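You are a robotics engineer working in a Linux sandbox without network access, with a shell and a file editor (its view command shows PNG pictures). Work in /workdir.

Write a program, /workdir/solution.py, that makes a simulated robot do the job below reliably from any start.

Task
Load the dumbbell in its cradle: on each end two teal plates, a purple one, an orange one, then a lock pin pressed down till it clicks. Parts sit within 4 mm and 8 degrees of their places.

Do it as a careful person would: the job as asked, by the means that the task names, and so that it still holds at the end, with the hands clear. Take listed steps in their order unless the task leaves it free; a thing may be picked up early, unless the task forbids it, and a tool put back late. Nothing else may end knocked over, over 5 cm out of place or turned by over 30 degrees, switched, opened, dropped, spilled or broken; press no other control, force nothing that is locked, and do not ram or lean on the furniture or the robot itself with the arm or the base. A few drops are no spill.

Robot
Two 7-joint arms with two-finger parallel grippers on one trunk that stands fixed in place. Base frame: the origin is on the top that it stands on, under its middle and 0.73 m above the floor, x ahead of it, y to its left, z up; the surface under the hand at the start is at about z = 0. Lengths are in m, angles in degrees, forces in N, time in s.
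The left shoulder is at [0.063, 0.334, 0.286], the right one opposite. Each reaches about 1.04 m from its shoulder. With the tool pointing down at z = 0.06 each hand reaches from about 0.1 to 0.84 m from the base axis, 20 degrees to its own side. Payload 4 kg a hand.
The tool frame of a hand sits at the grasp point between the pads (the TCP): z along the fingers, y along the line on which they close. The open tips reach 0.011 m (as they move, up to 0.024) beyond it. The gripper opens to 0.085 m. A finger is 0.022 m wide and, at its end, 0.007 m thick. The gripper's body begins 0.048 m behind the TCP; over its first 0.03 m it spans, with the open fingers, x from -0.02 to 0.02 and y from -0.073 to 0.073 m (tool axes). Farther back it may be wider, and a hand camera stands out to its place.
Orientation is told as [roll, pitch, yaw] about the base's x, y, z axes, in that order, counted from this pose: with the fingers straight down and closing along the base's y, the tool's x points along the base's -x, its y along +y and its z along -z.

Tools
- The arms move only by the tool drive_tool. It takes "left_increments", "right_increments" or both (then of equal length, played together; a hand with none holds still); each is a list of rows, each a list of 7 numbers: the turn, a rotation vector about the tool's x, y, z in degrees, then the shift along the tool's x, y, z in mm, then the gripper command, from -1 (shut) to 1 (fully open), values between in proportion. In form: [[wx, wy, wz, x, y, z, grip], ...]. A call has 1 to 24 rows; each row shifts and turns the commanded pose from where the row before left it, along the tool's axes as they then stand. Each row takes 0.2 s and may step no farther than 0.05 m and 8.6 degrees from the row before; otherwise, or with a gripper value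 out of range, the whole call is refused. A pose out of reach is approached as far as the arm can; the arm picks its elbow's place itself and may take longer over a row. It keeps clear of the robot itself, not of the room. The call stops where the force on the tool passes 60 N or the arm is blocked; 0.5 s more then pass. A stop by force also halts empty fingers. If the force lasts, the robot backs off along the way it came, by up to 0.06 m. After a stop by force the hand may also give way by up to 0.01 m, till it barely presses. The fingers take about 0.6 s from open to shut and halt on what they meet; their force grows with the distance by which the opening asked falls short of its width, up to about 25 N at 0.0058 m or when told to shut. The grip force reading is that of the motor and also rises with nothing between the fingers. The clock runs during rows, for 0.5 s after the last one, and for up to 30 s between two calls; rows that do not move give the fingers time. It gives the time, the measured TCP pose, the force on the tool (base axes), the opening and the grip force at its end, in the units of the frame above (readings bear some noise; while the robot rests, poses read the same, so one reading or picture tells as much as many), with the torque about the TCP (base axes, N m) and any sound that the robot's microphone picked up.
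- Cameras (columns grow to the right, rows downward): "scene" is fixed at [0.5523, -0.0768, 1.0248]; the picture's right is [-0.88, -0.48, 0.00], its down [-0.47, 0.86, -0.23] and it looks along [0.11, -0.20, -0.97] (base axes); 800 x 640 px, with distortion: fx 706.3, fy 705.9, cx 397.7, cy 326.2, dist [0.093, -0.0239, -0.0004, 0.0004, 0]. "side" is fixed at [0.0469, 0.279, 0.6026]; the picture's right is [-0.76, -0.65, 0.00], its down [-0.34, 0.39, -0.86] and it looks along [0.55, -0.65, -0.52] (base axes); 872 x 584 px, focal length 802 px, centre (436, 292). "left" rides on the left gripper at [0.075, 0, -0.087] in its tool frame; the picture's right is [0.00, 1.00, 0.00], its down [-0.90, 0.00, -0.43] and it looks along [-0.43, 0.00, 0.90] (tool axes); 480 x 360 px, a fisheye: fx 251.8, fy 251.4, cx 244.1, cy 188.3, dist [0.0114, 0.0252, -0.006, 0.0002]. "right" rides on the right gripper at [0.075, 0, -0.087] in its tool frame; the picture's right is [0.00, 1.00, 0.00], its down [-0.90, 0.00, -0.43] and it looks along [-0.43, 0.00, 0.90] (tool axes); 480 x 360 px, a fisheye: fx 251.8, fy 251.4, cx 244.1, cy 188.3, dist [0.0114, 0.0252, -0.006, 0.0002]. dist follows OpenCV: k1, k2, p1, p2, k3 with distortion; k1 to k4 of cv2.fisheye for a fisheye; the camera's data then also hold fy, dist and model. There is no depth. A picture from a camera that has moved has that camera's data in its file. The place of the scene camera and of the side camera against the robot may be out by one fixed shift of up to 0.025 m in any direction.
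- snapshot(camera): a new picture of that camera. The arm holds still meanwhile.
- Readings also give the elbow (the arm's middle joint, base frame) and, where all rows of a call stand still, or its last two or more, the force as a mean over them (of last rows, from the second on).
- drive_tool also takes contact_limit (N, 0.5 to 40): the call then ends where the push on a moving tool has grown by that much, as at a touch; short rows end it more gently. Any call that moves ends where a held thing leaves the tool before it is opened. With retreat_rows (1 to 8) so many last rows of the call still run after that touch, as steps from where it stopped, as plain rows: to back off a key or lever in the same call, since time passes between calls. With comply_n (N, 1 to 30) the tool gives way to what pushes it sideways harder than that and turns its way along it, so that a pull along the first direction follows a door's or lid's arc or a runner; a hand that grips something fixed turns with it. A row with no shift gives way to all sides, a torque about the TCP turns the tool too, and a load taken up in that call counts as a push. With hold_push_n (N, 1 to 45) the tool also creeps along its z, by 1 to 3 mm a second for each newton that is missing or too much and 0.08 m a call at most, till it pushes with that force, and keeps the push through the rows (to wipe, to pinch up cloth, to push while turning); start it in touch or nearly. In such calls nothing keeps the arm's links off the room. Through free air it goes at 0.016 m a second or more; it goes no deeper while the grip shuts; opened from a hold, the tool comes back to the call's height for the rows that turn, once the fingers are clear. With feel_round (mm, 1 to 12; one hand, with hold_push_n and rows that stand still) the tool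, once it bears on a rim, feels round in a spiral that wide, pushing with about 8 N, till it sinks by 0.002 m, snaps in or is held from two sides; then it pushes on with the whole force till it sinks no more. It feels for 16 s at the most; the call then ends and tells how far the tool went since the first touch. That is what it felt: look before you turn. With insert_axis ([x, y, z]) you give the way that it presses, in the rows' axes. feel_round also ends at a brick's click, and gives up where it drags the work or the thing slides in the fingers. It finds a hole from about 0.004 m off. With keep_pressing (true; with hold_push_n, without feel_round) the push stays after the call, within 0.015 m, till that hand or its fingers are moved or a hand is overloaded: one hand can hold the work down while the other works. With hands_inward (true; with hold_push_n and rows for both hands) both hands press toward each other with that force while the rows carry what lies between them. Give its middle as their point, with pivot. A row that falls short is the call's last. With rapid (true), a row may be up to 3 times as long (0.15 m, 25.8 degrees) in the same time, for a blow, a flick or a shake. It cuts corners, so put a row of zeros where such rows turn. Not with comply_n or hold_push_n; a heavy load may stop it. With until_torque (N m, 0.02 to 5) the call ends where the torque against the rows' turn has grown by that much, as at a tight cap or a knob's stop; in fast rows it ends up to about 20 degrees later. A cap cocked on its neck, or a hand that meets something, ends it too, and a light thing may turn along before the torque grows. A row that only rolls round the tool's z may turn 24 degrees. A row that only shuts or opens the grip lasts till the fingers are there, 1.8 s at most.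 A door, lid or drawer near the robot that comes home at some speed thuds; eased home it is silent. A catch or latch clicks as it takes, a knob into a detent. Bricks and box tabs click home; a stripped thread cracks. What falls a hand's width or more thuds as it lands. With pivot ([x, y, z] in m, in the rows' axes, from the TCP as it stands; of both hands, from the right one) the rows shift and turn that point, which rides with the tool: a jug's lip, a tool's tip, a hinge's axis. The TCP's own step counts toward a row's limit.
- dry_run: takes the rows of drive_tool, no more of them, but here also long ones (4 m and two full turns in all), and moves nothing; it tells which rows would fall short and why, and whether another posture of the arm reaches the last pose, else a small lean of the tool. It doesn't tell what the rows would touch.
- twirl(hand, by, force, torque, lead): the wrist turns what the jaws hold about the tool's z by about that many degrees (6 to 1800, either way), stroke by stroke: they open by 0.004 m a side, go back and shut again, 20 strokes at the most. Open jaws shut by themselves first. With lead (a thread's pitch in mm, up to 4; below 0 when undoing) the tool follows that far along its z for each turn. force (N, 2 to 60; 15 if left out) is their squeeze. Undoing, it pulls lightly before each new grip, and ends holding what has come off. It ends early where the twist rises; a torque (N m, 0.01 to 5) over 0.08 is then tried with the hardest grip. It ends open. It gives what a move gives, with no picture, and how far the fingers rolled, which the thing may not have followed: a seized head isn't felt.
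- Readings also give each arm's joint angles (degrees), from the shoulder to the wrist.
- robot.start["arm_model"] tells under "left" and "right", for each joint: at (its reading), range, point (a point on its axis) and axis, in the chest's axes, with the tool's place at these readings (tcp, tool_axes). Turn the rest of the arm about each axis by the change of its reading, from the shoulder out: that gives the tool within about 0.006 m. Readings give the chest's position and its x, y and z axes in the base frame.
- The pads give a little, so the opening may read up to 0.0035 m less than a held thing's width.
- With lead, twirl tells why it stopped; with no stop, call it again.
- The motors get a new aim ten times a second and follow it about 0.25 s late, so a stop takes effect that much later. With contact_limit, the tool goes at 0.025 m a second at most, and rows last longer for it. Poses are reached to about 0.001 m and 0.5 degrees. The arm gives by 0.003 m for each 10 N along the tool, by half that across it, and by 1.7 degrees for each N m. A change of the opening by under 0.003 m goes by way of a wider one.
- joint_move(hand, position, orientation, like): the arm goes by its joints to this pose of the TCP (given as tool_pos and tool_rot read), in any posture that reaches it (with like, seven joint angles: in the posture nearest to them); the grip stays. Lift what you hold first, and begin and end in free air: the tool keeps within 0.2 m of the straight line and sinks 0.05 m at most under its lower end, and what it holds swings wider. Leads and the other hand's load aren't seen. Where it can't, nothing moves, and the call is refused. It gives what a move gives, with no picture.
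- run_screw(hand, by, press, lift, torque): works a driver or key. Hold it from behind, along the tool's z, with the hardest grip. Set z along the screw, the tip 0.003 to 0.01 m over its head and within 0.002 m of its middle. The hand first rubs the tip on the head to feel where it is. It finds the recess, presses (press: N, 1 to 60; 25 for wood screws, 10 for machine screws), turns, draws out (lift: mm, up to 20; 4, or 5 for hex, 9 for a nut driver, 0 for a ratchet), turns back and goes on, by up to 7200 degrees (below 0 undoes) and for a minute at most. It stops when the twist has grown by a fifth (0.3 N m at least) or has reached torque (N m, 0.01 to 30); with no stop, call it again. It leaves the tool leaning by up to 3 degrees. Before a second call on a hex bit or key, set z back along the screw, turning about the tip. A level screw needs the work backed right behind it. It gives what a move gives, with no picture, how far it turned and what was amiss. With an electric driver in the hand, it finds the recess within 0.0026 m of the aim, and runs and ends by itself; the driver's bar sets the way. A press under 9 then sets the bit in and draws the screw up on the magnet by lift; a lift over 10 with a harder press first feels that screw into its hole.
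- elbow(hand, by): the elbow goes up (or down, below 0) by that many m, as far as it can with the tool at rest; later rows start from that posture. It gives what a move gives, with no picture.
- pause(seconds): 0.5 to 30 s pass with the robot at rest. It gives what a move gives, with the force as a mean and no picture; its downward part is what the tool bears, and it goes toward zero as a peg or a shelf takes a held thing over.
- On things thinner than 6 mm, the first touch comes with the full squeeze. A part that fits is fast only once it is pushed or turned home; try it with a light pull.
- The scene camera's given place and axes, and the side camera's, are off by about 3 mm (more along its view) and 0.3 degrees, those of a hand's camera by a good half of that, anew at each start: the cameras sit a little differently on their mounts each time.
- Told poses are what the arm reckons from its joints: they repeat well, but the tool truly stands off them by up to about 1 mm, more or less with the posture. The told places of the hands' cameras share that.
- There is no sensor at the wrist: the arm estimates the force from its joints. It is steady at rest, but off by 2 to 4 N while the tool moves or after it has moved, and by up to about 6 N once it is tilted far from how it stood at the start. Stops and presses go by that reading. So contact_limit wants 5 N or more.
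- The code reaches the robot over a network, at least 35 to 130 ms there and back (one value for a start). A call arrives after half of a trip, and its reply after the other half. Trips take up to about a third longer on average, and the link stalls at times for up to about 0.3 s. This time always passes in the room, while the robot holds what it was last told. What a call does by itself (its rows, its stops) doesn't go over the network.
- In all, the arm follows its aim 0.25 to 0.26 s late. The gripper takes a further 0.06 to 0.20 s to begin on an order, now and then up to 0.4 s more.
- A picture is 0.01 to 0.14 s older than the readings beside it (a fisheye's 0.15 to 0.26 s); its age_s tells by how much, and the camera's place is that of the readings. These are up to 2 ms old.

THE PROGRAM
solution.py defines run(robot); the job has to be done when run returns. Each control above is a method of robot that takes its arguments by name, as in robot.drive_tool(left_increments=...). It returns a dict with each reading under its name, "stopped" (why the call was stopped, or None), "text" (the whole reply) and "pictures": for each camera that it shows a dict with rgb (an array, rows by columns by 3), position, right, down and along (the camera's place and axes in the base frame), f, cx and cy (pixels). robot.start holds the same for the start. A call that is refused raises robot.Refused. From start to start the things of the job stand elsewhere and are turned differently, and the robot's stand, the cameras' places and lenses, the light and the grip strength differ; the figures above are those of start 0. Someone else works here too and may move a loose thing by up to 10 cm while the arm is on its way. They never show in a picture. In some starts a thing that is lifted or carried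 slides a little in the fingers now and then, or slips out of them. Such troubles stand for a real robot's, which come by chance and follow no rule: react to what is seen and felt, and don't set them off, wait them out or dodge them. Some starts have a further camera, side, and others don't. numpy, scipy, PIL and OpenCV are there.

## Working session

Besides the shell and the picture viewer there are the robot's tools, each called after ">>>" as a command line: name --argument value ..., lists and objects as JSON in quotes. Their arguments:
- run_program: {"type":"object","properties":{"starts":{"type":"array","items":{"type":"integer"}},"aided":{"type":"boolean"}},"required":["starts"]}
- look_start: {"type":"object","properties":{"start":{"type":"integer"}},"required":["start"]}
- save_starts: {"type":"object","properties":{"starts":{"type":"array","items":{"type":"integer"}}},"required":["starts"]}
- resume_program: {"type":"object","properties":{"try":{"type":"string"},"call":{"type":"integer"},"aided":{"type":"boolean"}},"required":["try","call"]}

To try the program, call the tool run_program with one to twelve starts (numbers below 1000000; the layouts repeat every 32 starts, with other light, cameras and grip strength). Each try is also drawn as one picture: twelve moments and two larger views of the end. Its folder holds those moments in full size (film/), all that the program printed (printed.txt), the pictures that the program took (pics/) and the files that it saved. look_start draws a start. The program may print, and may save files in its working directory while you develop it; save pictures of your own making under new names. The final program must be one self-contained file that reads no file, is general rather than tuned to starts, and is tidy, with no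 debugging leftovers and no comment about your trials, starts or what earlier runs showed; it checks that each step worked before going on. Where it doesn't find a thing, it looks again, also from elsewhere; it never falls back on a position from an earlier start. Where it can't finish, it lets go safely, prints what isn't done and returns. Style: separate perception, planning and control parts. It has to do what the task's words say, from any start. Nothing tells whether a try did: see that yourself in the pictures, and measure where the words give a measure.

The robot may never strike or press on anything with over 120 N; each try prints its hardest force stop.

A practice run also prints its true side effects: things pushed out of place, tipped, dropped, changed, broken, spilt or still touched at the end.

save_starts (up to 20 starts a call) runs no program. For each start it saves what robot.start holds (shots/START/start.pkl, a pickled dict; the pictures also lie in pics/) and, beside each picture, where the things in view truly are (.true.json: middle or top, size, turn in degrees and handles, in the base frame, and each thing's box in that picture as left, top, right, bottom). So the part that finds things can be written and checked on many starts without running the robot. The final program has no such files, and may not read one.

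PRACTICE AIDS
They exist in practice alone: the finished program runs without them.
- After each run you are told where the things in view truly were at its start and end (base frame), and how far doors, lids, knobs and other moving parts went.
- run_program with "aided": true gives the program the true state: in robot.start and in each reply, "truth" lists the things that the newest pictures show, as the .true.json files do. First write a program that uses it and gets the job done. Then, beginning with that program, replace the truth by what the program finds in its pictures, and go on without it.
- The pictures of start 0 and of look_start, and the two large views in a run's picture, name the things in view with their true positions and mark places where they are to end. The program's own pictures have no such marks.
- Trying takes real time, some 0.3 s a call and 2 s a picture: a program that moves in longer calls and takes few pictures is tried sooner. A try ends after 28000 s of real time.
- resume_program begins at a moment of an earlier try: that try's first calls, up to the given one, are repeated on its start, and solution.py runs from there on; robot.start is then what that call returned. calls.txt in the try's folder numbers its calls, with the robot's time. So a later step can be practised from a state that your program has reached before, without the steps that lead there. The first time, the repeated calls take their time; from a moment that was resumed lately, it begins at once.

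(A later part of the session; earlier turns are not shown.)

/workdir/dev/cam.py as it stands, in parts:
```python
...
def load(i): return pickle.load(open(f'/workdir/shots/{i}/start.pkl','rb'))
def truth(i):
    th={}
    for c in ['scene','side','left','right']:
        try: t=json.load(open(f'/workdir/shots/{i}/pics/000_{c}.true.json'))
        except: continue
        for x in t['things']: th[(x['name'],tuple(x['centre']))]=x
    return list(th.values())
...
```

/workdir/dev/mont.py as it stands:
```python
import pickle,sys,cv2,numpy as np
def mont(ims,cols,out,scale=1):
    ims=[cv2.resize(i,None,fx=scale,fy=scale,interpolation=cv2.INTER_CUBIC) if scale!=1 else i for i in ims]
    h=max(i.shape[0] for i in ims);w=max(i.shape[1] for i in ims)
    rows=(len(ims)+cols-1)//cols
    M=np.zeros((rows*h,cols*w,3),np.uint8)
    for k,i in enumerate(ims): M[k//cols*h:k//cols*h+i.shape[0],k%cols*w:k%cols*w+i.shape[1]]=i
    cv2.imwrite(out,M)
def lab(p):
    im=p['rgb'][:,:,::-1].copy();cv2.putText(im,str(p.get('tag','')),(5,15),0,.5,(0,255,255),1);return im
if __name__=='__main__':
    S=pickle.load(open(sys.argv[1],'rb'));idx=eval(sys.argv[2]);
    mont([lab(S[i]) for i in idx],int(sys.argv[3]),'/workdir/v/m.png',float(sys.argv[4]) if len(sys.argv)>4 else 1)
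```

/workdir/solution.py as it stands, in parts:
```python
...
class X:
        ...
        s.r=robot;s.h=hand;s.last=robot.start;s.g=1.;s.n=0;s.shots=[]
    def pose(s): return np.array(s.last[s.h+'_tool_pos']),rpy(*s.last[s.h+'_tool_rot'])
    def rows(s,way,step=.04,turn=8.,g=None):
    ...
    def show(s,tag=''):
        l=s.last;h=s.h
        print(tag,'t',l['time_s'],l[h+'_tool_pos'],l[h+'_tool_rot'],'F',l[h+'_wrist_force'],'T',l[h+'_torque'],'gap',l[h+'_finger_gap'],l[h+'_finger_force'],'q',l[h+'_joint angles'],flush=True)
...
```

View /workdir/v/m.png

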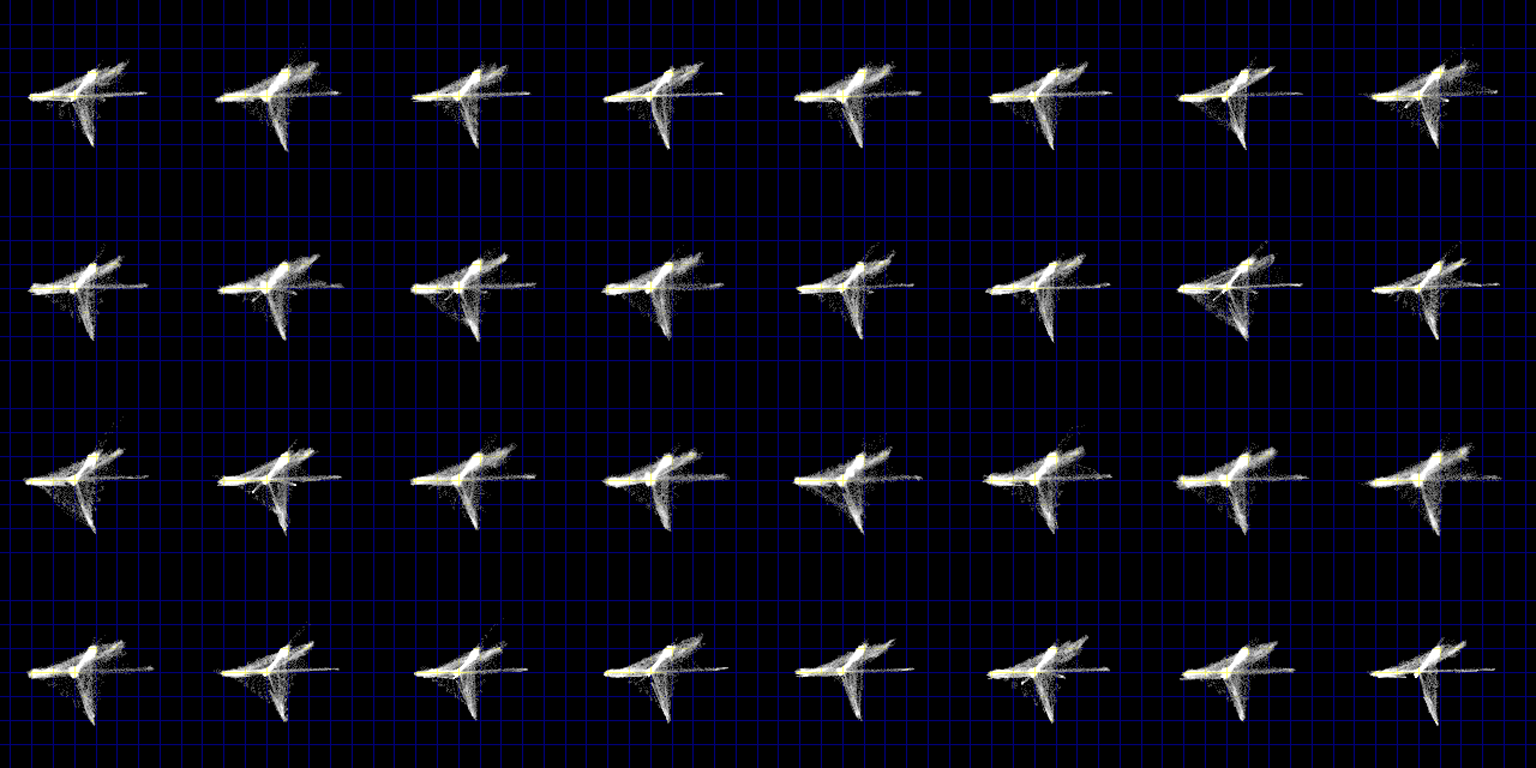

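```bash
cd /workdir; head -36 runs/004_start0/printed.txt | cut -c1-170; python3 dev/mont.py runs/004_start0/shots.pkl "[0,2,4,6]" 2 1.6
```

```text
 t 4.6 [0.3493, 0.3509, 0.3796] [-0.3, -0.1, -0.1] F [-1.1, -0.3, -0.8] T [0.07, -0.14, 0.12] gap 0.0851 0.1 q [-77.4, 29.1, -110.5, 94.9, 27.0, 95.2, 147.1]
 t 7.6 [0.4502, -0.38, 0.1987] [-0.1, -0.1, 90.1] F [0.1, -0.2, 1.2] T [-0.05, 0.1, -0.02] gap 0.0851 0.1 q [9.2, 18.8, 22.0, 106.4, -8.4, 56.2, -73.5]
[0, 0, 0] 1 0 {} moved [-0.2 -0.1  1.4] pos [ 0.45   -0.3801  0.2001] [-0.2, -0.1, 90.0] [0.6, 0.0, 0.1] 8.3
[0, 0, 0] 1 0 {} moved [-0.1  0.  -0.1] pos [ 0.4499 -0.3801  0.2   ] [-0.2, -0.1, 90.0] [0.7, 0.0, 0.2] 9.1
[0, 0, 0] 1 0 {} moved [0. 0. 0.] pos [ 0.4499 -0.3801  0.2   ] [-0.2, -0.1, 89.9] [0.8, 0.1, 0.1] 9.8
[0, 0, 0] 1 0 {} moved [0. 0. 0.] pos [ 0.4499 -0.3801  0.2   ] [-0.2, -0.1, 90.0] [0.8, 0.0, -0.1] 10.6
[0.4499, -0.3801, 0.2]
[0.3, 0, 0] 1 0 {} moved [0.1 0.  0. ] pos [ 0.45   -0.3801  0.2   ] [-0.2, -0.1, 90.0] [0.7, -0.2, -0.2] 12.8
[0.3, 0, 0] 1 0 {} moved [ 1.1  0.4 -0.1] pos [ 0.4511 -0.3797  0.1999] [-0.2, -0.1, 90.0] [0.4, 0.1, 0.2] 13.6
[0.3, 0, 0] 1 0 {} moved [-0.1  0.   0.1] pos [ 0.451  -0.3797  0.2   ] [-0.2, -0.1, 90.0] [0.5, 0.0, 0.3] 14.3
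[0.3, 0, 0] 1 0 {} moved [ 0.7 -0.8 -0.2] pos [ 0.4517 -0.3805  0.1998] [-0.2, -0.1, 89.9] [0.5, 0.2, -0.1] 15.1
[0.3, 0, 0] 1 0 {} moved [0.6 0.6 0. ] pos [ 0.4523 -0.3799  0.1998] [-0.2, -0.1, 90.0] [0.3, -0.2, 0.0] 15.8
[0, 1, 0] 1 0 {} moved [-0.6  0.8 -0.1] pos [ 0.4517 -0.3791  0.1997] [-0.2, -0.1, 90.0] [0.4, -1.0, -0.2] 16.6
[0, 1, 0] 1 0 {} moved [0.5 1.6 0. ] pos [ 0.4522 -0.3775  0.1997] [-0.2, -0.1, 90.0] [-0.1, -0.9, 0.2] 17.3
[0, 1, 0] 1 0 {} moved [-0.6  0.8  0. ] pos [ 0.4516 -0.3767  0.1997] [-0.2, -0.1, 90.0] [-0.2, -1.2, 0.3] 18.0
[0, 1, 0] 1 0 {} moved [0.  0.  0.1] pos [ 0.4516 -0.3767  0.1998] [-0.2, -0.1, 90.0] [-0.1, -1.1, 0.3] 18.8
[0, 1, 0] 1 0 {} moved [ 0.6  1.4 -0.2] pos [ 0.4522 -0.3753  0.1996] [-0.2, -0.1, 90.0] [-0.3, -1.4, -0.2] 19.5
[0, 0, -1] 1 2 {} moved [ 0.1  0.  -1.1] pos [ 0.4523 -0.3753  0.1985] [-0.2, -0.1, 89.9] [-0.4, -0.6, 0.3] 20.7
[0, 0, -1] 1 2 {} moved [-0.3 -0.1 -1.1] pos [ 0.452  -0.3754  0.1974] [-0.2, -0.1, 89.9] [0.2, -0.3, 0.2] 21.8
[0, 0, -1] 1 2 {} moved [ 0.   0.1 -0.8] pos [ 0.452  -0.3753  0.1966] [-0.2, -0.1, 89.9] [0.2, -0.6, 0.5] 22.9
[0, 0, -1] 1 2 {} moved [ 0.1  0.  -1.4] pos [ 0.4521 -0.3753  0.1952] [-0.2, -0.1, 89.9] [0.0, -0.2, 0.5] 24.1
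[0, 0, -1] 1 2 {} moved [ 0.1 -0.1 -0.8] pos [ 0.4522 -0.3754  0.1944] [-0.2, -0.1, 89.9] [0.1, 0.0, 0.0] 25.2
[10, 0, 0] 1 2 {} moved [9.9 0.4 0.2] pos [ 0.4621 -0.375   0.1946] [-0.2, -0.1, 89.9] [-1.0, 0.1, -0.5] 26.4
[-10, 0, 0] 1 2 {} moved [-9.8 -0.1 -0.1] pos [ 0.4523 -0.3751  0.1945] [-0.2, -0.1, 90.0] [2.5, -0.5, 0.0] 27.5
[10, 0, 0] 1 2 {} moved [9.8 0.  0.1] pos [ 0.4621 -0.3751  0.1946] [-0.2, -0.1, 90.0] [-0.2, -0.5, -0.2] 28.6
[-10, 0, 0] 1 2 {} moved [-9.9  0.7 -0.3] pos [ 0.4522 -0.3744  0.1943] [-0.2, -0.1, 90.0] [2.2, 0.1, 0.1] 29.8
[10, 0, 0] 1 2 {} moved [ 8.8 -0.6 -0.2] pos [ 0.461  -0.375   0.1941] [-0.2, -0.1, 89.9] [-0.9, 0.6, -0.1] 30.9
[-10, 0, 0] 1 2 {} moved [-8.7 -0.2  0.5] pos [ 0.4523 -0.3752  0.1946] [-0.2, -0.1, 90.0] [1.2, 0.2, 0.3] 32.1
[10, 0, 0] 10 0 {} moved [ 9.6  0.7 -0.2] pos [ 0.4619 -0.3745  0.1944] [-0.2, -0.1, 90.0] [-1.3, -0.2, -0.7] 34.6
[-10, 0, 0] 10 0 {} moved [-10.   -0.2   0.6] pos [ 0.4519 -0.3747  0.195 ] [-0.2, -0.1, 89.9] [1.0, -0.2, -0.9] 37.2
[10, 0, 0] 10 0 {} moved [ 9.7 -0.1 -0.2] pos [ 0.4616 -0.3748  0.1948] [-0.2, -0.1, 89.9] [-0.7, 1.1, -0.6] 39.7
[-10, 0, 0] 10 0 {} moved [-9.6  0.  -0.2] pos [ 0.452  -0.3748  0.1946] [-0.2, -0.1, 90.0] [1.6, 1.1, -0.8] 42.2
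[10, 0, 0] 10 0 {} moved [ 9.5  0.1 -0.1] pos [ 0.4615 -0.3747  0.1945] [-0.2, -0.1, 89.9] [-0.5, 0.3, -0.2] 44.8
[-10, 0, 0] 10 0 {} moved [-9.2 -0.8  0.1] pos [ 0.4523 -0.3755  0.1946] [-0.2, -0.1, 89.9] [1.6, 1.2, -1.1] 47.3
[10, 0, 0] 2 0 {'contact_limit': 8} moved [9.6 0.3 0.1] pos [ 0.4619 -0.3752  0.1947] [-0.2, -0.1, 90.0] [-1.5, 1.1, -0.4] 48.3
[-10, 0, 0] 2 0 {'contact_limit': 8} moved [-9.9  0.2  0.3] pos [ 0.452 -0.375  0.195] [-0.3, -0.1, 90.0] [0.9, -0.6, -1.1] 49.2
```

View /workdir/v/m.png

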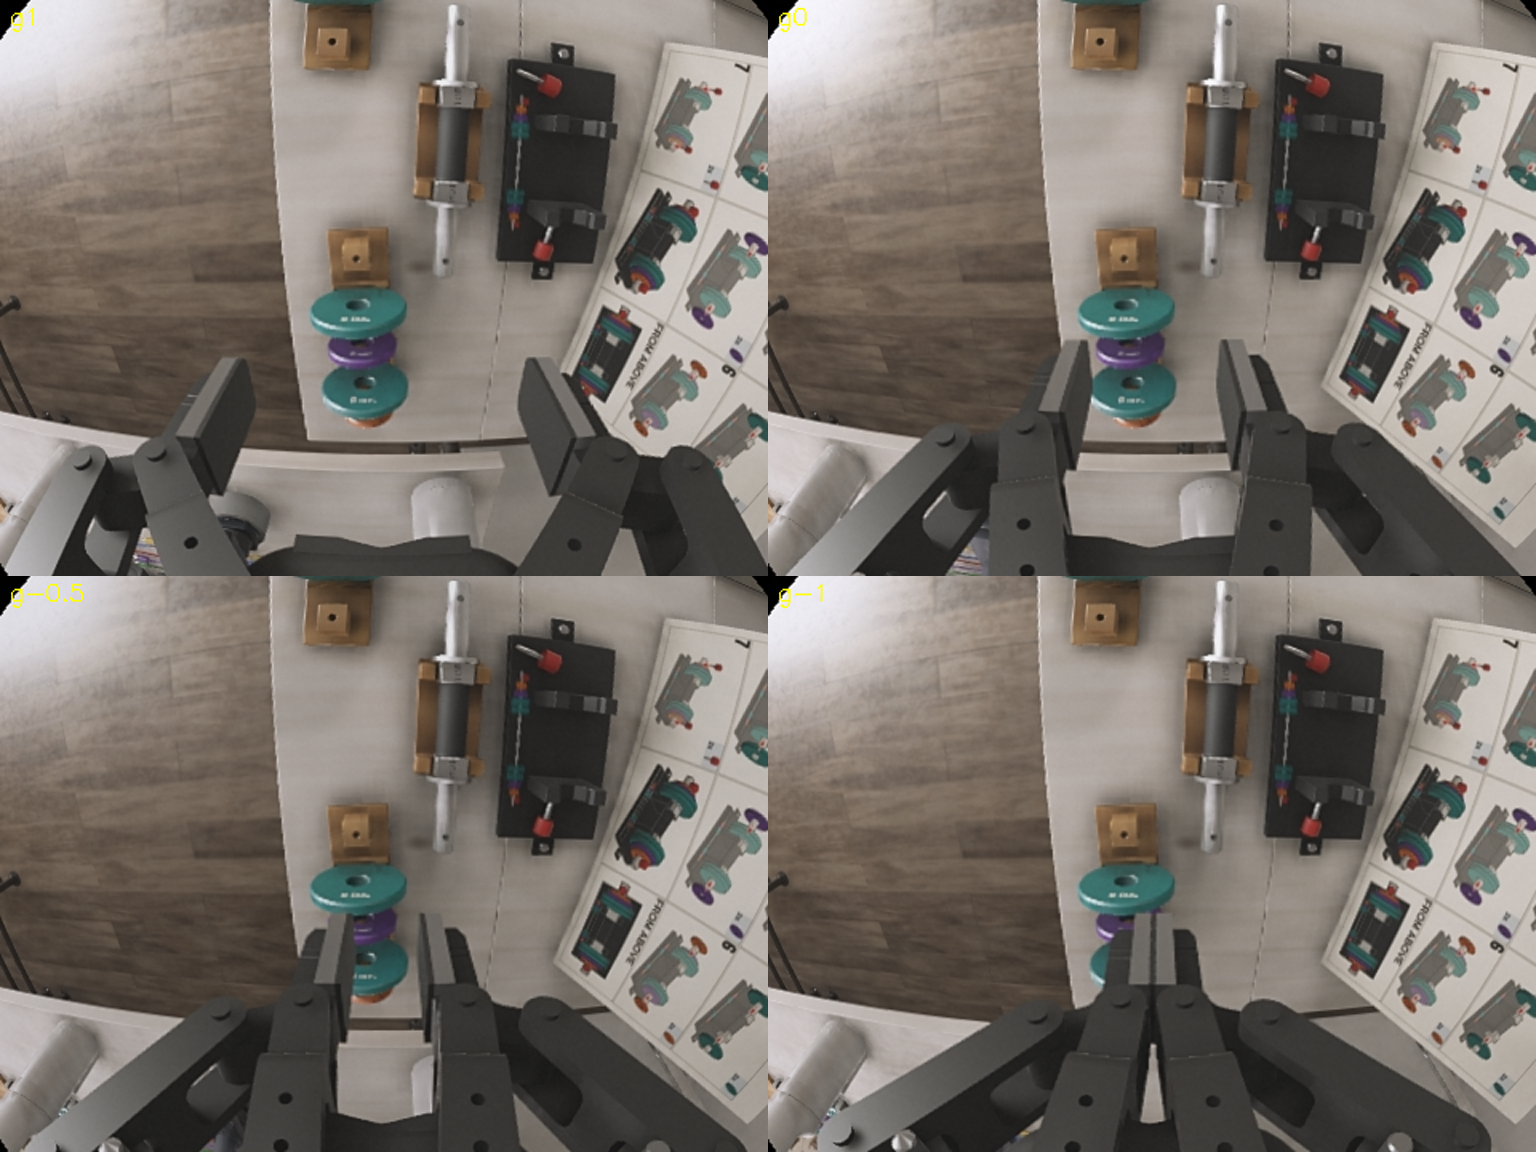

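```bash
mkdir -p /workdir/src; cd /workdir
cat > src/10_geometry.py <<'E'
# ======================================================================================
# Geometry: poses are 4 x 4 matrices, shapes are lists of convex solids
# ======================================================================================

MM = 0.001
X, Y, Z = np.eye(3)


def unit(v):
    v = np.asarray(v, float)
    return v / (np.linalg.norm(v, axis=-1, keepdims=True) + 1e-12)


def turn(axis, degrees):
    return Rotation.from_rotvec(unit(axis) * np.radians(degrees)).as_matrix()


def pose(position=(0, 0, 0), axes=None):
    result = np.eye(4)
    result[:3, 3] = position
    if axes is not None:
        result[:3, :3] = axes
    return result


def inverse(frame):
    return pose(-frame[:3, :3].T @ frame[:3, 3], frame[:3, :3].T)


def apply(frame, points):
    return np.asarray(points, float) @ frame[:3, :3].T + frame[:3, 3]


def shifted(frame, offset):
    return pose(frame[:3, 3] + offset, frame[:3, :3])


def turned(frame, axis, degrees, pivot=None):
    """The frame after a turn about an axis through the pivot (its own origin if none)."""
    pivot = frame[:3, 3] if pivot is None else np.asarray(pivot)
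    rotation = turn(axis, degrees)
    return pose(pivot + rotation @ (frame[:3, 3] - pivot), rotation @ frame[:3, :3])


def twist_pose(twist):
    """A pose from a shift (m) and a rotation vector (rad)."""
    return pose(twist[:3], Rotation.from_rotvec(twist[3:]).as_matrix())


def pose_twist(frame):
    return np.r_[frame[:3, 3], Rotation.from_matrix(frame[:3, :3]).as_rotvec()]


def separation(a, b):
    """Distance (m) and angle (degrees) between two poses."""
    twist = pose_twist(inverse(a) @ b)
    return np.linalg.norm(twist[:3]), np.degrees(np.linalg.norm(twist[3:]))


def angle_between(a, b):
    return np.degrees(np.arccos(np.clip(unit(a) @ unit(b), -1, 1)))


def axes_from(z, y):
    """Right-handed axes with this z, and y as near as can be to the given one."""
    z = unit(z)
    y = unit(y - (y @ z) * z)
    return np.column_stack([np.cross(y, z), y, z])


def axes_along(x):
    """Right-handed axes with this x, and z as near to upright as can be."""
    x = unit(x)
    y = unit(np.cross(Z if abs(x[2]) < 0.99 else Y, x))
    return np.column_stack([x, y, np.cross(x, y)])


def heading(degrees):
    return turn(Z, degrees)[:, 0]


def bearing(direction):
    return np.degrees(np.arctan2(direction[1], direction[0]))


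def wrapped(degrees, period=360.0):
    return (degrees + period / 2) % period - period / 2


class Solid:
    """A convex body of one material."""

    def __init__(self, corners, material=None):
        self.corners = np.asarray(corners, float)
        self.material = material
        hull = ConvexHull(self.corners)
        planes, face = np.unique(hull.equations.round(7), axis=0, return_inverse=True)
        face = face.ravel()
        self.normals, self.offsets = planes[:, :3], -planes[:, 3]
        own, slot = np.indices(hull.neighbors.shape).reshape(2, -1)
        other = hull.neighbors[own, slot]
        keep = (own < other) & (face[own] != face[other])
        own, slot, other = own[keep], slot[keep], other[keep]
        self.edge_faces = np.column_stack([face[own], face[other]])
        self.edge_from = self.corners[hull.simplices[own, (slot + 1) % 3]]
        self.edge_to = self.corners[hull.simplices[own, (slot + 2) % 3]]
        self.triangles = self.corners[hull.simplices]
        self.centre = self.corners.mean(0)
        self.radius = np.linalg.norm(self.corners - self.centre, axis=1).max()

    def distance(self, points):
        """A lower bound of the distance to each point; negative inside."""
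        return (points @ self.normals.T - self.offsets).max(-1)

    def entry(self, origin, rays):
        """How far each unit ray runs till it meets the solid; infinite where it misses."""
        result = np.full(len(rays), np.inf)
        towards = self.centre - origin
        near = towards @ towards - (rays @ towards) ** 2 < self.radius ** 2
        if near.any():
            slope = rays[near] @ self.normals.T
            slope[np.abs(slope) < 1e-12] = 1e-12
            reach = (self.offsets - self.normals @ origin) / slope
            enter = np.where(slope < 0, reach, -np.inf).max(1)
            leave = np.where(slope > 0, reach, np.inf).min(1)
            result[near] = np.where((enter < leave) & (enter > 0), enter, np.inf)
        return result

    def _along_edges(self, chosen, spacing):
        start, step = self.edge_from[chosen], self.edge_to[chosen] - self.edge_from[chosen]
        length = np.linalg.norm(step, axis=1)
        ends = np.cumsum(length)
        places = np.arange(spacing / 2, ends[-1] if len(ends) else 0, spacing)
        index = np.searchsorted(ends, places)
        share = 1 - (ends[index] - places) / length[index]
        return start[index] + share[:, None] * step[index], unit(step[index])

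    def outline(self, eye, spacing):
        """Points of the outline as seen from the eye, and the outward direction at each."""
        facing = self.normals @ eye > self.offsets
        points, tangents = self._along_edges(np.not_equal(*facing[self.edge_faces.T]), spacing)
        outward = unit(np.cross(tangents, points - eye))
        return points, outward * np.sign(((points - self.centre) * outward).sum(1))[:, None]

    def skin(self, spacing):
        """Points that cover the surface."""
        points = [self.corners, self._along_edges(slice(None), spacing)[0]]
        for a, b, c in self.triangles:
            count = int(max(np.linalg.norm(b - a), np.linalg.norm(c - a)) / spacing) + 1
            u, v = np.mgrid[1:count, 1:count].reshape(2, -1, 1) / count
            points.append((a + u * (b - a) + v * (c - a))[(u + v < 1)[:, 0]])
        points = np.vstack(points)
        _, first = np.unique(np.floor(points / spacing), axis=0, return_index=True)
        return points[first]


def box(xs, ys, zs, material=None):
    """A box from its ranges in mm."""
    return Solid(np.array(list(itertools.product(xs, ys, zs))) * MM, material)


def prism(xs, section, material=None):
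    """A convex (y, z) section drawn out along x; in mm."""
    return Solid(np.array([(x, y, z) for x in xs for y, z in section]) * MM, material)


def lathe(profile, material=None, sides=40):
    """A convex (x, radius) profile turned about the x axis; in mm."""
    angles = np.arange(sides) * 2 * np.pi / sides
    return Solid(np.array([(x, r * np.cos(a), r * np.sin(a))
                           for x, r in profile for a in angles]) * MM, material)


class Spot:
    """The round mouth of a hole in a solid's surface; in mm."""

    def __init__(self, centre, normal, radius, material):
        self.centre, self.normal = np.array(centre, float) * MM, unit(normal)
        self.radius, self.material = radius * MM, material

    def outline(self, eye, spacing):
        if unit(eye - self.centre) @ self.normal < 0.45:
            return np.empty((0, 3)), np.empty((0, 3))
        count = max(12, int(2 * np.pi * self.radius / spacing))
        angles = np.arange(count) * 2 * np.pi / count
        _, u, v = axes_along(self.normal).T
        outward = np.outer(np.cos(angles), u) + np.outer(np.sin(angles), v)
        points = self.centre + self.radius * outward
        across = unit(np.cross(np.cross(self.normal, outward), points - eye))
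        return points, across * np.sign((across * outward).sum(1))[:, None]


class Shape:
    """Solids and the spots on them, in a frame of their own."""

    def __init__(self, solids, spots=()):
        self.solids, self.spots = solids, spots
        corners = np.vstack([solid.corners for solid in solids])
        self.low, self.high = corners.min(0), corners.max(0)

    @functools.cached_property
    def skin(self):
        return np.vstack([solid.skin(4 * MM) for solid in self.solids])


class Thing:
    """A shape at a pose in the base frame."""

    def __init__(self, kind, shape, frame):
        self.kind, self.shape, self.frame = kind, shape, frame

    @property
    def position(self):
        return self.frame[:3, 3]

    @property
    def axis(self):
        return self.frame[:3, 0]

    def at(self, frame):
        return Thing(self.kind, self.shape, frame)

    def clearance(self, points, enough):
        """The least distance from the points, or `enough` where they are farther off."""
        local = apply(inverse(self.frame), points)
        local = local[((local > self.shape.low - enough) & (local < self.shape.high + enough)).all(1)]
        if not len(local):
            return enough
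        return min(enough, *(solid.distance(local).min() for solid in self.shape.solids))

    def cast(self, eye, rays):
        """For each ray, how far it runs to this thing and the material that it meets."""
        origin, local = apply(inverse(self.frame), eye), rays @ self.frame[:3, :3]
        depths = np.array([solid.entry(origin, local) for solid in self.shape.solids])
        materials = np.array([solid.material or "" for solid in self.shape.solids])
        return depths.min(0), materials[depths.argmin(0)]
E
cat > src/00_head.py <<'E'
"""Loads the adjustable dumbbell: the bar into its cradle, four plates on each end, two lock pins."""

import functools
import itertools

import cv2
import numpy as np
from scipy import ndimage
from scipy.spatial import ConvexHull
from scipy.spatial.transform import Rotation
E
cat > src/30_pictures.py <<'E'
# ======================================================================================
# Perception, part 1: pictures, colours and fitting shapes to their outlines
# ======================================================================================

# Material: hue angle in the chroma plane, its tolerance (degrees) and the typical chroma.
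HUES = {"teal": (180, 30, 0.16), "purple": (-67, 28, 0.16), "red": (2, 13, 0.25),
        "orange": (28, 11, 0.24), "wood": (46, 16, 0.11)}


class Camera:
    """The correction to a camera's told place, shared by all its pictures."""

    def __init__(self):
        self.correction = np.eye(4)


class View:
    """One picture, the lens it was taken with and the things known to stand in its way."""

    def __init__(self, picture, camera, blockers=()):
        self.camera, self.blockers = camera, list(blockers)
        axes = np.column_stack([picture["right"], picture["down"], picture["along"]])
        self.told = pose(picture["position"], Rotation.from_matrix(axes).as_matrix())
        self.focal = np.array([picture["f"], picture.get("fy", picture["f"])])
        self.centre = np.array([picture["cx"], picture["cy"]]) + PIXEL_ORIGIN
        self.fisheye = picture.get("model") == "fisheye"
        self.distortion = np.asarray(picture.get("dist", np.zeros(5)), float)
        self.rgb = self._balanced(np.asarray(picture["rgb"], np.float32))
        self._maps = {}

    @staticmethod
    def _balanced(rgb):
        """The picture scaled so that the bench top is a neutral 1."""
        pixels = rgb[::3, ::3].reshape(-1, 3)
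        value = pixels.max(1)
        pale = (value - pixels.min(1) < 0.25 * value) & (value > np.percentile(value, 55)) & (value < 250)
        return rgb / (np.median(pixels[pale], axis=0) if pale.sum() > 100 else np.float32(190))

    @property
    def frame(self):
        return self.told @ self.camera.correction

    @property
    def eye(self):
        return self.frame[:3, 3]

    def _lens(self, local):
        x, y, z = np.moveaxis(local, -1, 0)
        k = self.distortion
        if self.fisheye:
            radius = np.hypot(x, y) + 1e-12
            angle = np.minimum(np.arctan2(radius, z), 1.6)
            gain = angle * np.polyval([*k[3::-1], 1], angle ** 2) / radius
            a, b = x * gain, y * gain
        else:
            z = np.maximum(z, 0.5 * np.hypot(x, y) + 1e-6)
            a, b = x / z, y / z
            r2 = a * a + b * b
            gain = np.polyval([k[4], k[1], k[0], 1], r2)
            a, b = (a * gain + 2 * k[2] * a * b + k[3] * (r2 + 2 * a * a),
                    b * gain + 2 * k[3] * a * b + k[2] * (r2 + 2 * b * b))
        return np.stack([a, b], -1) * self.focal + self.centre

    def project(self, points):
        return self._lens(apply(inverse(self.frame), points))

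    def rays(self, pixels):
        """Unit directions, in the base frame, of what these pixels show."""
        pixels = np.asarray(pixels, float)
        flat = (pixels - self.centre) / self.focal
        for _ in range(8):
            radius = np.linalg.norm(flat, axis=-1, keepdims=True) + 1e-12
            if self.fisheye:
                local = np.concatenate([flat * np.sin(radius) / radius, np.cos(radius)], -1)
            else:
                local = np.concatenate([flat, np.ones_like(radius)], -1)
            flat = flat + (pixels - self._lens(local)) / self.focal
        return unit(local) @ self.frame[:3, :3].T

    def on_level(self, pixels, height):
        rays = self.rays(pixels)
        return self.eye + rays * (height - self.eye[2]) / np.minimum(rays[..., 2:], -1e-3)

    def covers(self, pixels, margin=4):
        size = np.array(self.rgb.shape[1::-1])
        inside = ((pixels > margin) & (pixels < size - 1 - margin)).all(-1)
        if self.fisheye:
            inside &= np.linalg.norm(pixels - self.centre, axis=-1) < 1.05 * self.focal[0]
        return inside

    def sees(self, points, things=()):
        """Whether each point lies in the picture with nothing known in front of it."""
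        depth = np.linalg.norm(points - self.eye, axis=1)
        rays = unit(points - self.eye)
        seen = self.covers(self.project(points))
        for thing in (*self.blockers, *things):
            seen &= thing.cast(self.eye, rays)[0] > depth - 1.5 * MM
        return seen

    def map(self, material):
        """How much each pixel looks like the material, from 0 to 1."""
        if material not in self._maps:
            red, green, blue = np.moveaxis(cv2.GaussianBlur(self.rgb, (0, 0), 0.6), -1, 0)
            total = red + green + blue + 0.05
            a, b = (red - green) / total, (green - blue) / total
            chroma = np.hypot(a, b)
            if material in HUES:
                hue, tolerance, typical = HUES[material]
                off = wrapped(np.degrees(np.arctan2(b, a)) - hue) / tolerance
                floor = 0.45 if material == "orange" else 0.2
                score = np.clip((chroma / typical - floor) / (0.9 - floor), 0, 1) * np.exp(-off ** 4)
            else:
                neutral = np.clip((0.09 - chroma) / 0.04, 0, 1)
                level = (0.7 - total / 3) / 0.3 if material == "black" else (total / 3 - 0.4) / 0.3
                score = np.clip(level, 0, 1) * neutral
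            self._maps[material] = score.astype(np.float32)
        return self._maps[material]

    @staticmethod
    def sample(image, pixels):
        """The image, interpolated at a 2-D or 1-D array of pixels."""
        grid = pixels.astype(np.float32).reshape(len(pixels), -1, 2)
        values = cv2.remap(image, grid, None, cv2.INTER_LINEAR, borderMode=cv2.BORDER_REPLICATE)
        return values.reshape(pixels.shape[:-1] + image.shape[2:])


class Outline:
    """The stretches of a thing's outline that a view should show, and where it does show them."""

    STEP = 0.5

    def __init__(self, thing, view, others, reach):
        self.thing, self.view = thing, view
        self._predict(others)
        self.found = np.zeros(len(self.local), bool)
        self.targets = self.pixels.copy()
        for material in set(self.materials):
            self._search(np.flatnonzero(self.materials == material), material, reach)

    def _predict(self, others):
        thing, view = self.thing, self.view
        eye = apply(inverse(thing.frame), view.eye)
        pixel = np.linalg.norm(eye) / view.focal[0]
        local, outward, materials, on_spot = [], [], [], []
        for part in (*thing.shape.solids, *thing.shape.spots):
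            if part.material:
                points, directions = part.outline(eye, 3 * pixel)
                local.append(points)
                outward.append(directions)
                materials += [part.material] * len(points)
                on_spot += [isinstance(part, Spot)] * len(points)
        local, outward = np.vstack(local), np.vstack(outward) @ thing.frame[:3, :3].T
        materials, on_spot = np.array(materials, str), np.array(on_spot, bool)
        points = apply(thing.frame, local)
        things = [thing, *others]
        keep = view.sees(points + 0.3 * pixel * outward, things)
        beside = points + 2.5 * pixel * outward
        keep &= view.sees(beside) & view.sees(points - 2.5 * pixel * outward)
        casts = [other.cast(view.eye, unit(beside - view.eye)) for other in things]
        depths, behind = np.array([c[0] for c in casts]), np.array([c[1] for c in casts])
        nearest = behind[depths.argmin(0), np.arange(len(points))]
        keep &= on_spot | np.isinf(depths.min(0)) | ((nearest != materials) & (nearest != ""))
        self.local, self.materials, self.on_spot = local[keep], materials[keep], on_spot[keep]
        points, outward = points[keep], outward[keep]
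        self.pixels = view.project(points)
        along = view.project(points + 1e-4 * np.cross(outward, unit(points - view.eye))) - self.pixels
        normals = unit(np.column_stack([along[:, 1], -along[:, 0]]))
        side = ((view.project(points + 1e-4 * outward) - self.pixels) * normals).sum(1)
        self.normals = normals * np.sign(side)[:, None]

    def _search(self, chosen, material, reach):
        """Looks along each normal for the step from the material to what lies behind it."""
        offsets = np.arange(-reach - 3, reach + 3.01, self.STEP)
        lines = self.pixels[chosen, None] + offsets[:, None] * self.normals[chosen, None]
        colour = View.sample(self.view.rgb, lines)
        kernel = np.array([1, 1, 1, 1, 0, -1, -1, -1, -1]) / 4
        contrast = ndimage.correlate1d(colour, kernel, axis=1, mode="nearest")
        if material == "steel":
            score = np.minimum(np.abs(contrast).mean(-1) / 0.25, 1.5)
        elif material == "hole":
            score = np.minimum(-contrast.mean(-1) / 0.3, 1.5)
        else:
            likeness = View.sample(self.view.map(material), lines)
            score = ndimage.correlate1d(likeness, kernel, axis=1, mode="nearest")
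            score = score * (0.75 + np.minimum(np.abs(contrast).mean(-1), 0.25))
        rated = np.where(np.abs(offsets) <= reach, score * np.exp(-0.4 * (offsets / reach) ** 2), -1)
        rows, best = np.arange(len(chosen)), rated.argmax(1)
        peak = (score[rows, best] >= score[rows, best - 1]) & (score[rows, best] >= score[rows, best + 1])
        self.found[chosen] = (score[rows, best] > 0.25) & (peak | (np.abs(offsets[best]) < reach - 1))
        window = best[:, None] + np.arange(-3, 4)
        slope = colour[rows[:, None], window - 1] - colour[rows[:, None], window + 1]
        weight = np.maximum((slope * contrast[rows, best][:, None]).sum(-1), 0) ** 2 + 1e-12
        offset = (weight * offsets[window]).sum(1) / weight.sum(1)
        self.targets[chosen] += offset[:, None] * self.normals[chosen]

    def errors(self, frame=None):
        """How far outside the predicted outline (pixels) each edge was found."""
        points = apply(self.thing.frame if frame is None else frame, self.local)
        return ((self.targets - self.view.project(points)) * self.normals).sum(1)

    def gradients(self):
        """How the outline moves (pixels) with a twist of the thing, and with one of the camera."""
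        points = apply(self.thing.frame, self.local)
        pixels = self.view.project(points)
        pull = np.column_stack([((self.view.project(points + 1e-5 * axis) - pixels) * self.normals).sum(1)
                                for axis in np.eye(3)]) / 1e-5
        own, seen = pull @ self.thing.frame[:3, :3], pull @ self.view.frame[:3, :3]
        in_camera = apply(inverse(self.view.frame), points)
        return (np.hstack([own, np.cross(self.local, own)]),
                -np.hstack([seen, np.cross(in_camera, seen)]))


def spread(shift, angle):
    """Standard deviations of a twist, from mm and degrees (one value, or one for each axis)."""
    return np.maximum(np.r_[np.ones(3) * shift * MM, np.ones(3) * np.radians(angle)], 1e-7)


def fit(things, views, spreads, others=(), reaches=(8, 5, 3, 2), camera_spread=None):
    """Moves the things (and, if asked, the views' camera) till their outlines match the views.

    Each spread tells how far a thing may be from its present pose, in its own axes.
    """
    camera = views[0].camera
    anchors = [thing.frame.copy() for thing in things]
    camera_anchor = camera.correction.copy()
    stiffness = 1 / np.concatenate([*spreads, spread(0, 0) if camera_spread is None else camera_spread]) ** 2
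    for reach in reaches:
        outlines = [(index, Outline(thing, view, [t for t in (*things, *others) if t is not thing], reach))
                    for index, thing in enumerate(things) for view in views]
        outlines = [(index, outline) for index, outline in outlines if outline.found.any()]
        for scale in (reach, reach / 2.5, max(reach / 5, 0.5)):
            drift = np.concatenate([*(pose_twist(inverse(a) @ t.frame) for a, t in zip(anchors, things)),
                                    pose_twist(inverse(camera_anchor) @ camera.correction)])
            normal, right = np.diag(stiffness), -stiffness * drift
            for index, outline in outlines:
                errors = outline.errors()
                weights = outline.found / (1 + (errors / scale) ** 2) ** 2
                weights = weights * np.where(outline.materials == "steel", 0.4, 1.0)
                jacobian = np.hstack(outline.gradients())
                slots = np.r_[6 * index:6 * index + 6, len(stiffness) - 6:len(stiffness)]
                normal[np.ix_(slots, slots)] += jacobian.T @ (jacobian * weights[:, None])
                right[slots] += jacobian.T @ (weights * errors)
            step = np.linalg.solve(normal, right).reshape(-1, 6)
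            for thing, twist in zip(things, step):
                thing.frame = thing.frame @ twist_pose(twist)
            if camera_spread is not None:
                camera.correction = camera.correction @ twist_pose(step[-1])
E
cat > dev/lib.py <<'E'
import sys,glob,pickle,json,os
sys.path.insert(0,'/workdir/dev')
for f in sorted(glob.glob('/workdir/src/*.py')):
    exec(compile(open(f).read(),f,'exec'))
from mont import mont
from cam import load,truth
def tool_of(st,h='right'):
    return pose(st[h+'_tool_pos'],Rotation.from_euler('xyz',st[h+'_tool_rot'],degrees=True).as_matrix()@np.diag([-1.,1,-1]))
def shots(run): return pickle.load(open(glob.glob(f'/workdir/runs/{run}*/shots.pkl')[0],'rb'))
def img(v,s=1):
    im=np.clip(v.rgb[:,:,::-1]*190,0,255).astype(np.uint8)
    return cv2.resize(im,None,fx=s,fy=s,interpolation=cv2.INTER_CUBIC) if s!=1 else im.copy()
def dots(im,px,s,col,r=1):
    for p in px:
        if np.all(np.abs(p)<1e4): cv2.circle(im,tuple(np.round(((p+.5)*s-.5)*16).astype(int).tolist()),int(r*16),col,-1,cv2.LINE_AA,4)
def wire(im,v,t,s,col=(0,255,0),hide=True):
    for so in t.shape.solids:
        if len(so.normals)<14: P=so._along_edges(slice(None),1.5*MM)[0]
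        else: P=so.outline(apply(inverse(t.frame),v.eye),1.5*MM)[0]
        P=apply(t.frame,P)
        if hide and len(P): P=P[v.sees(P,[t])]
        dots(im,v.project(P),s,col,.7)
    for sp in t.shape.spots:
        dots(im,v.project(apply(t.frame,sp.outline(apply(inverse(t.frame),v.eye),MM)[0])),s,(0,255,255),.7)
def orthov(v,frame,x0,x1,y0,y1,res=.2,grid=10):
    xs=np.arange(x0,x1,res);ys=np.arange(y1,y0,-res);A,B=np.meshgrid(xs,ys)
    px=v.project(apply(frame,np.stack([A,B,0*A],-1)*MM)).astype(np.float32)
    im=cv2.remap(img(v),px,None,cv2.INTER_CUBIC)
    im=(255*(im/255.)**.7).astype(np.uint8)
    o=im.copy()
    for g in np.arange(np.ceil(x0/grid)*grid,x1,grid):
        c=int(round((g-x0)/res));o[:,min(c,o.shape[1]-1)]=(0,255,0)
    for g in np.arange(np.ceil(y0/grid)*grid,y1,grid):
        r=int(round((y1-g)/res));o[min(r,o.shape[0]-1)]=(0,255,0)
    im=cv2.addWeighted(im,.7,o,.3,0)
    for g in np.arange(np.ceil(x0/grid)*grid,x1,grid): cv2.putText(im,'%d'%g,(int((g-x0)/res)-8,10),0,.35,(0,255,255))
    for g in np.arange(np.ceil(y0/grid)*grid,y1,grid): cv2.putText(im,'%d'%g,(0,int((y1-g)/res)+3),0,.35,(0,255,255))
    return im
E
cat > src/20_shapes.py <<'E'
# ======================================================================================
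# The shapes of the kit and of the gripper (mm)
# ======================================================================================
PIXEL_ORIGIN = 0.0

def plate_shape(colour, radius, thickness, bevel=2.0):
    half = thickness / 2
    return Shape([lathe([(-half, radius - bevel), (bevel - half, radius), (half - bevel, radius), (half, radius - bevel)], colour)])


def finger_reach(gap):
    """How far the finger tips stand beyond the TCP at this opening."""
    return np.sqrt(0.0575 ** 2 - (gap / 2 - 0.0055) ** 2) - 0.033


@functools.lru_cache(maxsize=None)
def gripper_shape(gap_mm):
    """The gripper, its camera and the wrist in the tool frame."""
    h, tip = gap_mm / 2, finger_reach(gap_mm * MM) / MM
    crank = (62 - 5 * (1 - gap_mm / 85) ** 2, -89.5 + 24 * (1 - gap_mm / 85))

    def link(width, side, *joints):
        angles = np.arange(8) * np.pi / 4
        return prism((-width, width), [(side * (y + 6.5 * np.cos(a)), z + 6.5 * np.sin(a))
                                       for y, z in joints for a in angles])

    solids = []
    for side in (-1, 1):
        solids += [box((-11, 11), (side * h, side * (h + 7.5)), (tip - 38, tip)),
                   prism((-7.5, 7.5), [(side * (h + y), tip + z) for y, z in
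                                       ((7, -1), (13, -4), (14.5, -40), (7, -40))]),
                   link(13.5, side, (h + 7.7, tip - 44.5), (h + 25.7, tip - 51)),
                   link(19.5, side, (h + 7.7, tip - 51), (13.2, -77.5)),
                   link(13.5, side, (h + 25.7, tip - 51), crank)]
    solids += [prism((-1, 1), [(0, -100), (1, -101), (-1, -101)]),
               box((-19, 19), (-43, 43), (-140, -64)), box((-37.5, 37.5), (-38, 38), (-145, -85))]
    return Shape(solids)
E
cat > dev/t_cal.py <<'E'
exec(open('/workdir/dev/lib.py').read())
S=shots('003')[:16]
for PIXEL_ORIGIN in (0,-.5):
  for bev in (1.5,2.5):
    cam=Camera()
    V=[View(p,cam,[Thing('g',gripper_shape(85),tool_of(p['state']))]) for p in S]
    T=[]
    for t in truth(0):
        if 'weight' in t['name']:
            c,r,th={'l':('teal',44,12),'m':('purple',34.5,10),'s':('orange',27.5,8)}[t['name'][0]]
            T.append(Thing(c,plate_shape(c,r,th,bev),pose(t['centre'],turn(Z,t['yaw']+90))))
    F0=[t.frame.copy() for t in T]
    import time;t0=time.time()
    fit(T,V,[spread(5,[0,3,3])]*len(T),camera_spread=spread(2,.2))
    print(PIXEL_ORIGIN,bev,time.time()-t0,(pose_twist(cam.correction)*[1e3,1e3,1e3,57.3,57.3,57.3]).round(2))
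    for t,f in zip(T,F0):
        e=np.concatenate([(lambda o:o.errors()[o.found])(Outline(t,v,[x for x in T if x is not t],2)) for v in V])
        print(t.kind,(t.position*1e3).round(1),((t.position-f[:3,3])*1e3).round(1),round(bearing(t.axis),1),len(e),np.median(e).round(2),np.median(abs(e)).round(2))
pickle.dump(cam.correction,open('/workdir/v/cal0.pkl','wb'))
ims=[]
for v in (V[9],V[5],V[14],View(shots('004')[4],cam)):
    im=img(v,1.7)
    for t in T:
        o=Outline(t,v,[x for x in T if x is not t],2);dots(im,o.pixels[o.found],1.7,(0,255,0),.7);dots(im,o.pixels[~o.found],1.7,(0,0,255),.7)
    g=v.blockers[0] if v.blockers else Thing('g',gripper_shape(21),tool_of(shots('004')[4]['state']))
    wire(im,v,g,1.7,(255,255,0),False)
    ims.append(im)
mont(ims,2,'/workdir/v/m.png')
E
python3 dev/t_cal.py
```

```text
0 1.5 1.3787856101989746 [ 1.32  0.95 -2.05  0.15  0.14  0.35]
teal [ 317.7 -225.3   56. ] [ 0.7 -0.3  2. ] 1.2 334 0.11 0.4
teal [ 408.1 -221.9   56.4] [1.1 0.1 2.4] 1.6 535 -0.04 0.41
purple [ 363.3 -223.2   46.1] [1.3 0.8 2.1] 0.5 295 0.06 0.41
orange [ 273.1 -227.    39.8] [ 1.1 -0.   2.8] 2.3 95 0.06 0.38
teal [ 692.4 -207.5   56.5] [ 2.4 -0.5  2.5] -3.3 244 0.15 0.3
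teal [ 824.7 -217.9   56.3] [-0.3 -1.9  2.3] -5.7 54 0.22 0.42
purple [ 735.6 -210.6   46.8] [ 0.6 -0.6  2.8] -0.9 106 0.02 0.38
orange [ 779.3 -214.6   43.4] [-0.7 -1.6  6.4] -5.0 40 -0.02 0.26
0 2.5 1.3651485443115234 [ 1.94  0.64 -1.16  0.09  0.02  0.44]
teal [ 317.6 -225.2   55.4] [ 0.6 -0.2  1.4] 0.8 339 0.12 0.42
teal [ 408.7 -221.9   56. ] [1.7 0.1 2. ] 0.8 545 0.03 0.42
purple [ 363.1 -223.    45.5] [1.1 1.  1.5] -0.0 314 0.02 0.52
orange [ 273.  -227.4   40.1] [ 1.  -0.4  3.1] 2.8 103 0.14 0.38
teal [ 692.2 -208.6   56.4] [ 2.2 -1.6  2.4] -3.9 258 0.31 0.46
teal [ 825.1 -218.5   55.9] [ 0.1 -2.5  1.9] -3.7 49 0.15 0.32
purple [ 735.4 -211.8   47. ] [ 0.4 -1.8  3. ] -1.2 110 -0.0 0.28
orange [ 779.4 -215.9   43.3] [-0.6 -2.9  6.3] -5.8 39 -0.06 0.26
-0.5 1.5 1.3665084838867188 [ 1.26  0.78 -1.95  0.23  0.04  0.36]
teal [ 317.7 -225.3   56. ] [ 0.7 -0.3  2. ] 1.1 337 0.12 0.42
teal [ 408.1 -221.8   56.3] [1.1 0.2 2.3] 1.6 539 -0.05 0.41
purple [ 363.3 -223.2   46. ] [1.3 0.8 2. ] 0.6 301 0.05 0.41
orange [ 273.2 -227.    39.6] [1.2 0.  2.6] 2.6 91 0.07 0.3
teal [ 692.4 -207.5   56.4] [ 2.4 -0.5  2.4] -3.3 248 0.13 0.29
teal [ 825.8 -216.8   56.1] [ 0.8 -0.8  2.1] -5.7 57 0.22 0.46
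purple [ 735.6 -210.6   46.6] [ 0.6 -0.6  2.6] -0.9 107 0.03 0.38
orange [ 779.1 -214.8   43.4] [-0.9 -1.8  6.4] -5.3 41 -0.02 0.2
-0.5 2.5 1.4116463661193848 [ 1.84  0.41 -1.15  0.15 -0.07  0.44]
teal [ 317.6 -225.2   55.4] [ 0.6 -0.2  1.4] 0.8 351 0.11 0.42
teal [ 408.7 -221.9   56. ] [1.7 0.1 2. ] 0.8 546 0.03 0.43
purple [ 363.1 -223.    45.5] [1.1 1.  1.5] -0.0 315 0.04 0.48
orange [ 273.1 -227.4   40.2] [ 1.1 -0.4  3.2] 2.8 103 0.2 0.41
teal [ 692.3 -208.6   56.4] [ 2.3 -1.6  2.4] -3.8 254 0.37 0.46
teal [ 826.  -217.1   55.6] [ 1.  -1.1  1.6] -4.4 59 0.13 0.41
purple [ 735.4 -211.7   46.8] [ 0.4 -1.7  2.8] -1.2 112 -0.02 0.25
orange [ 779.2 -215.8   43.3] [-0.8 -2.8  6.3] -5.5 40 -0.04 0.23
```

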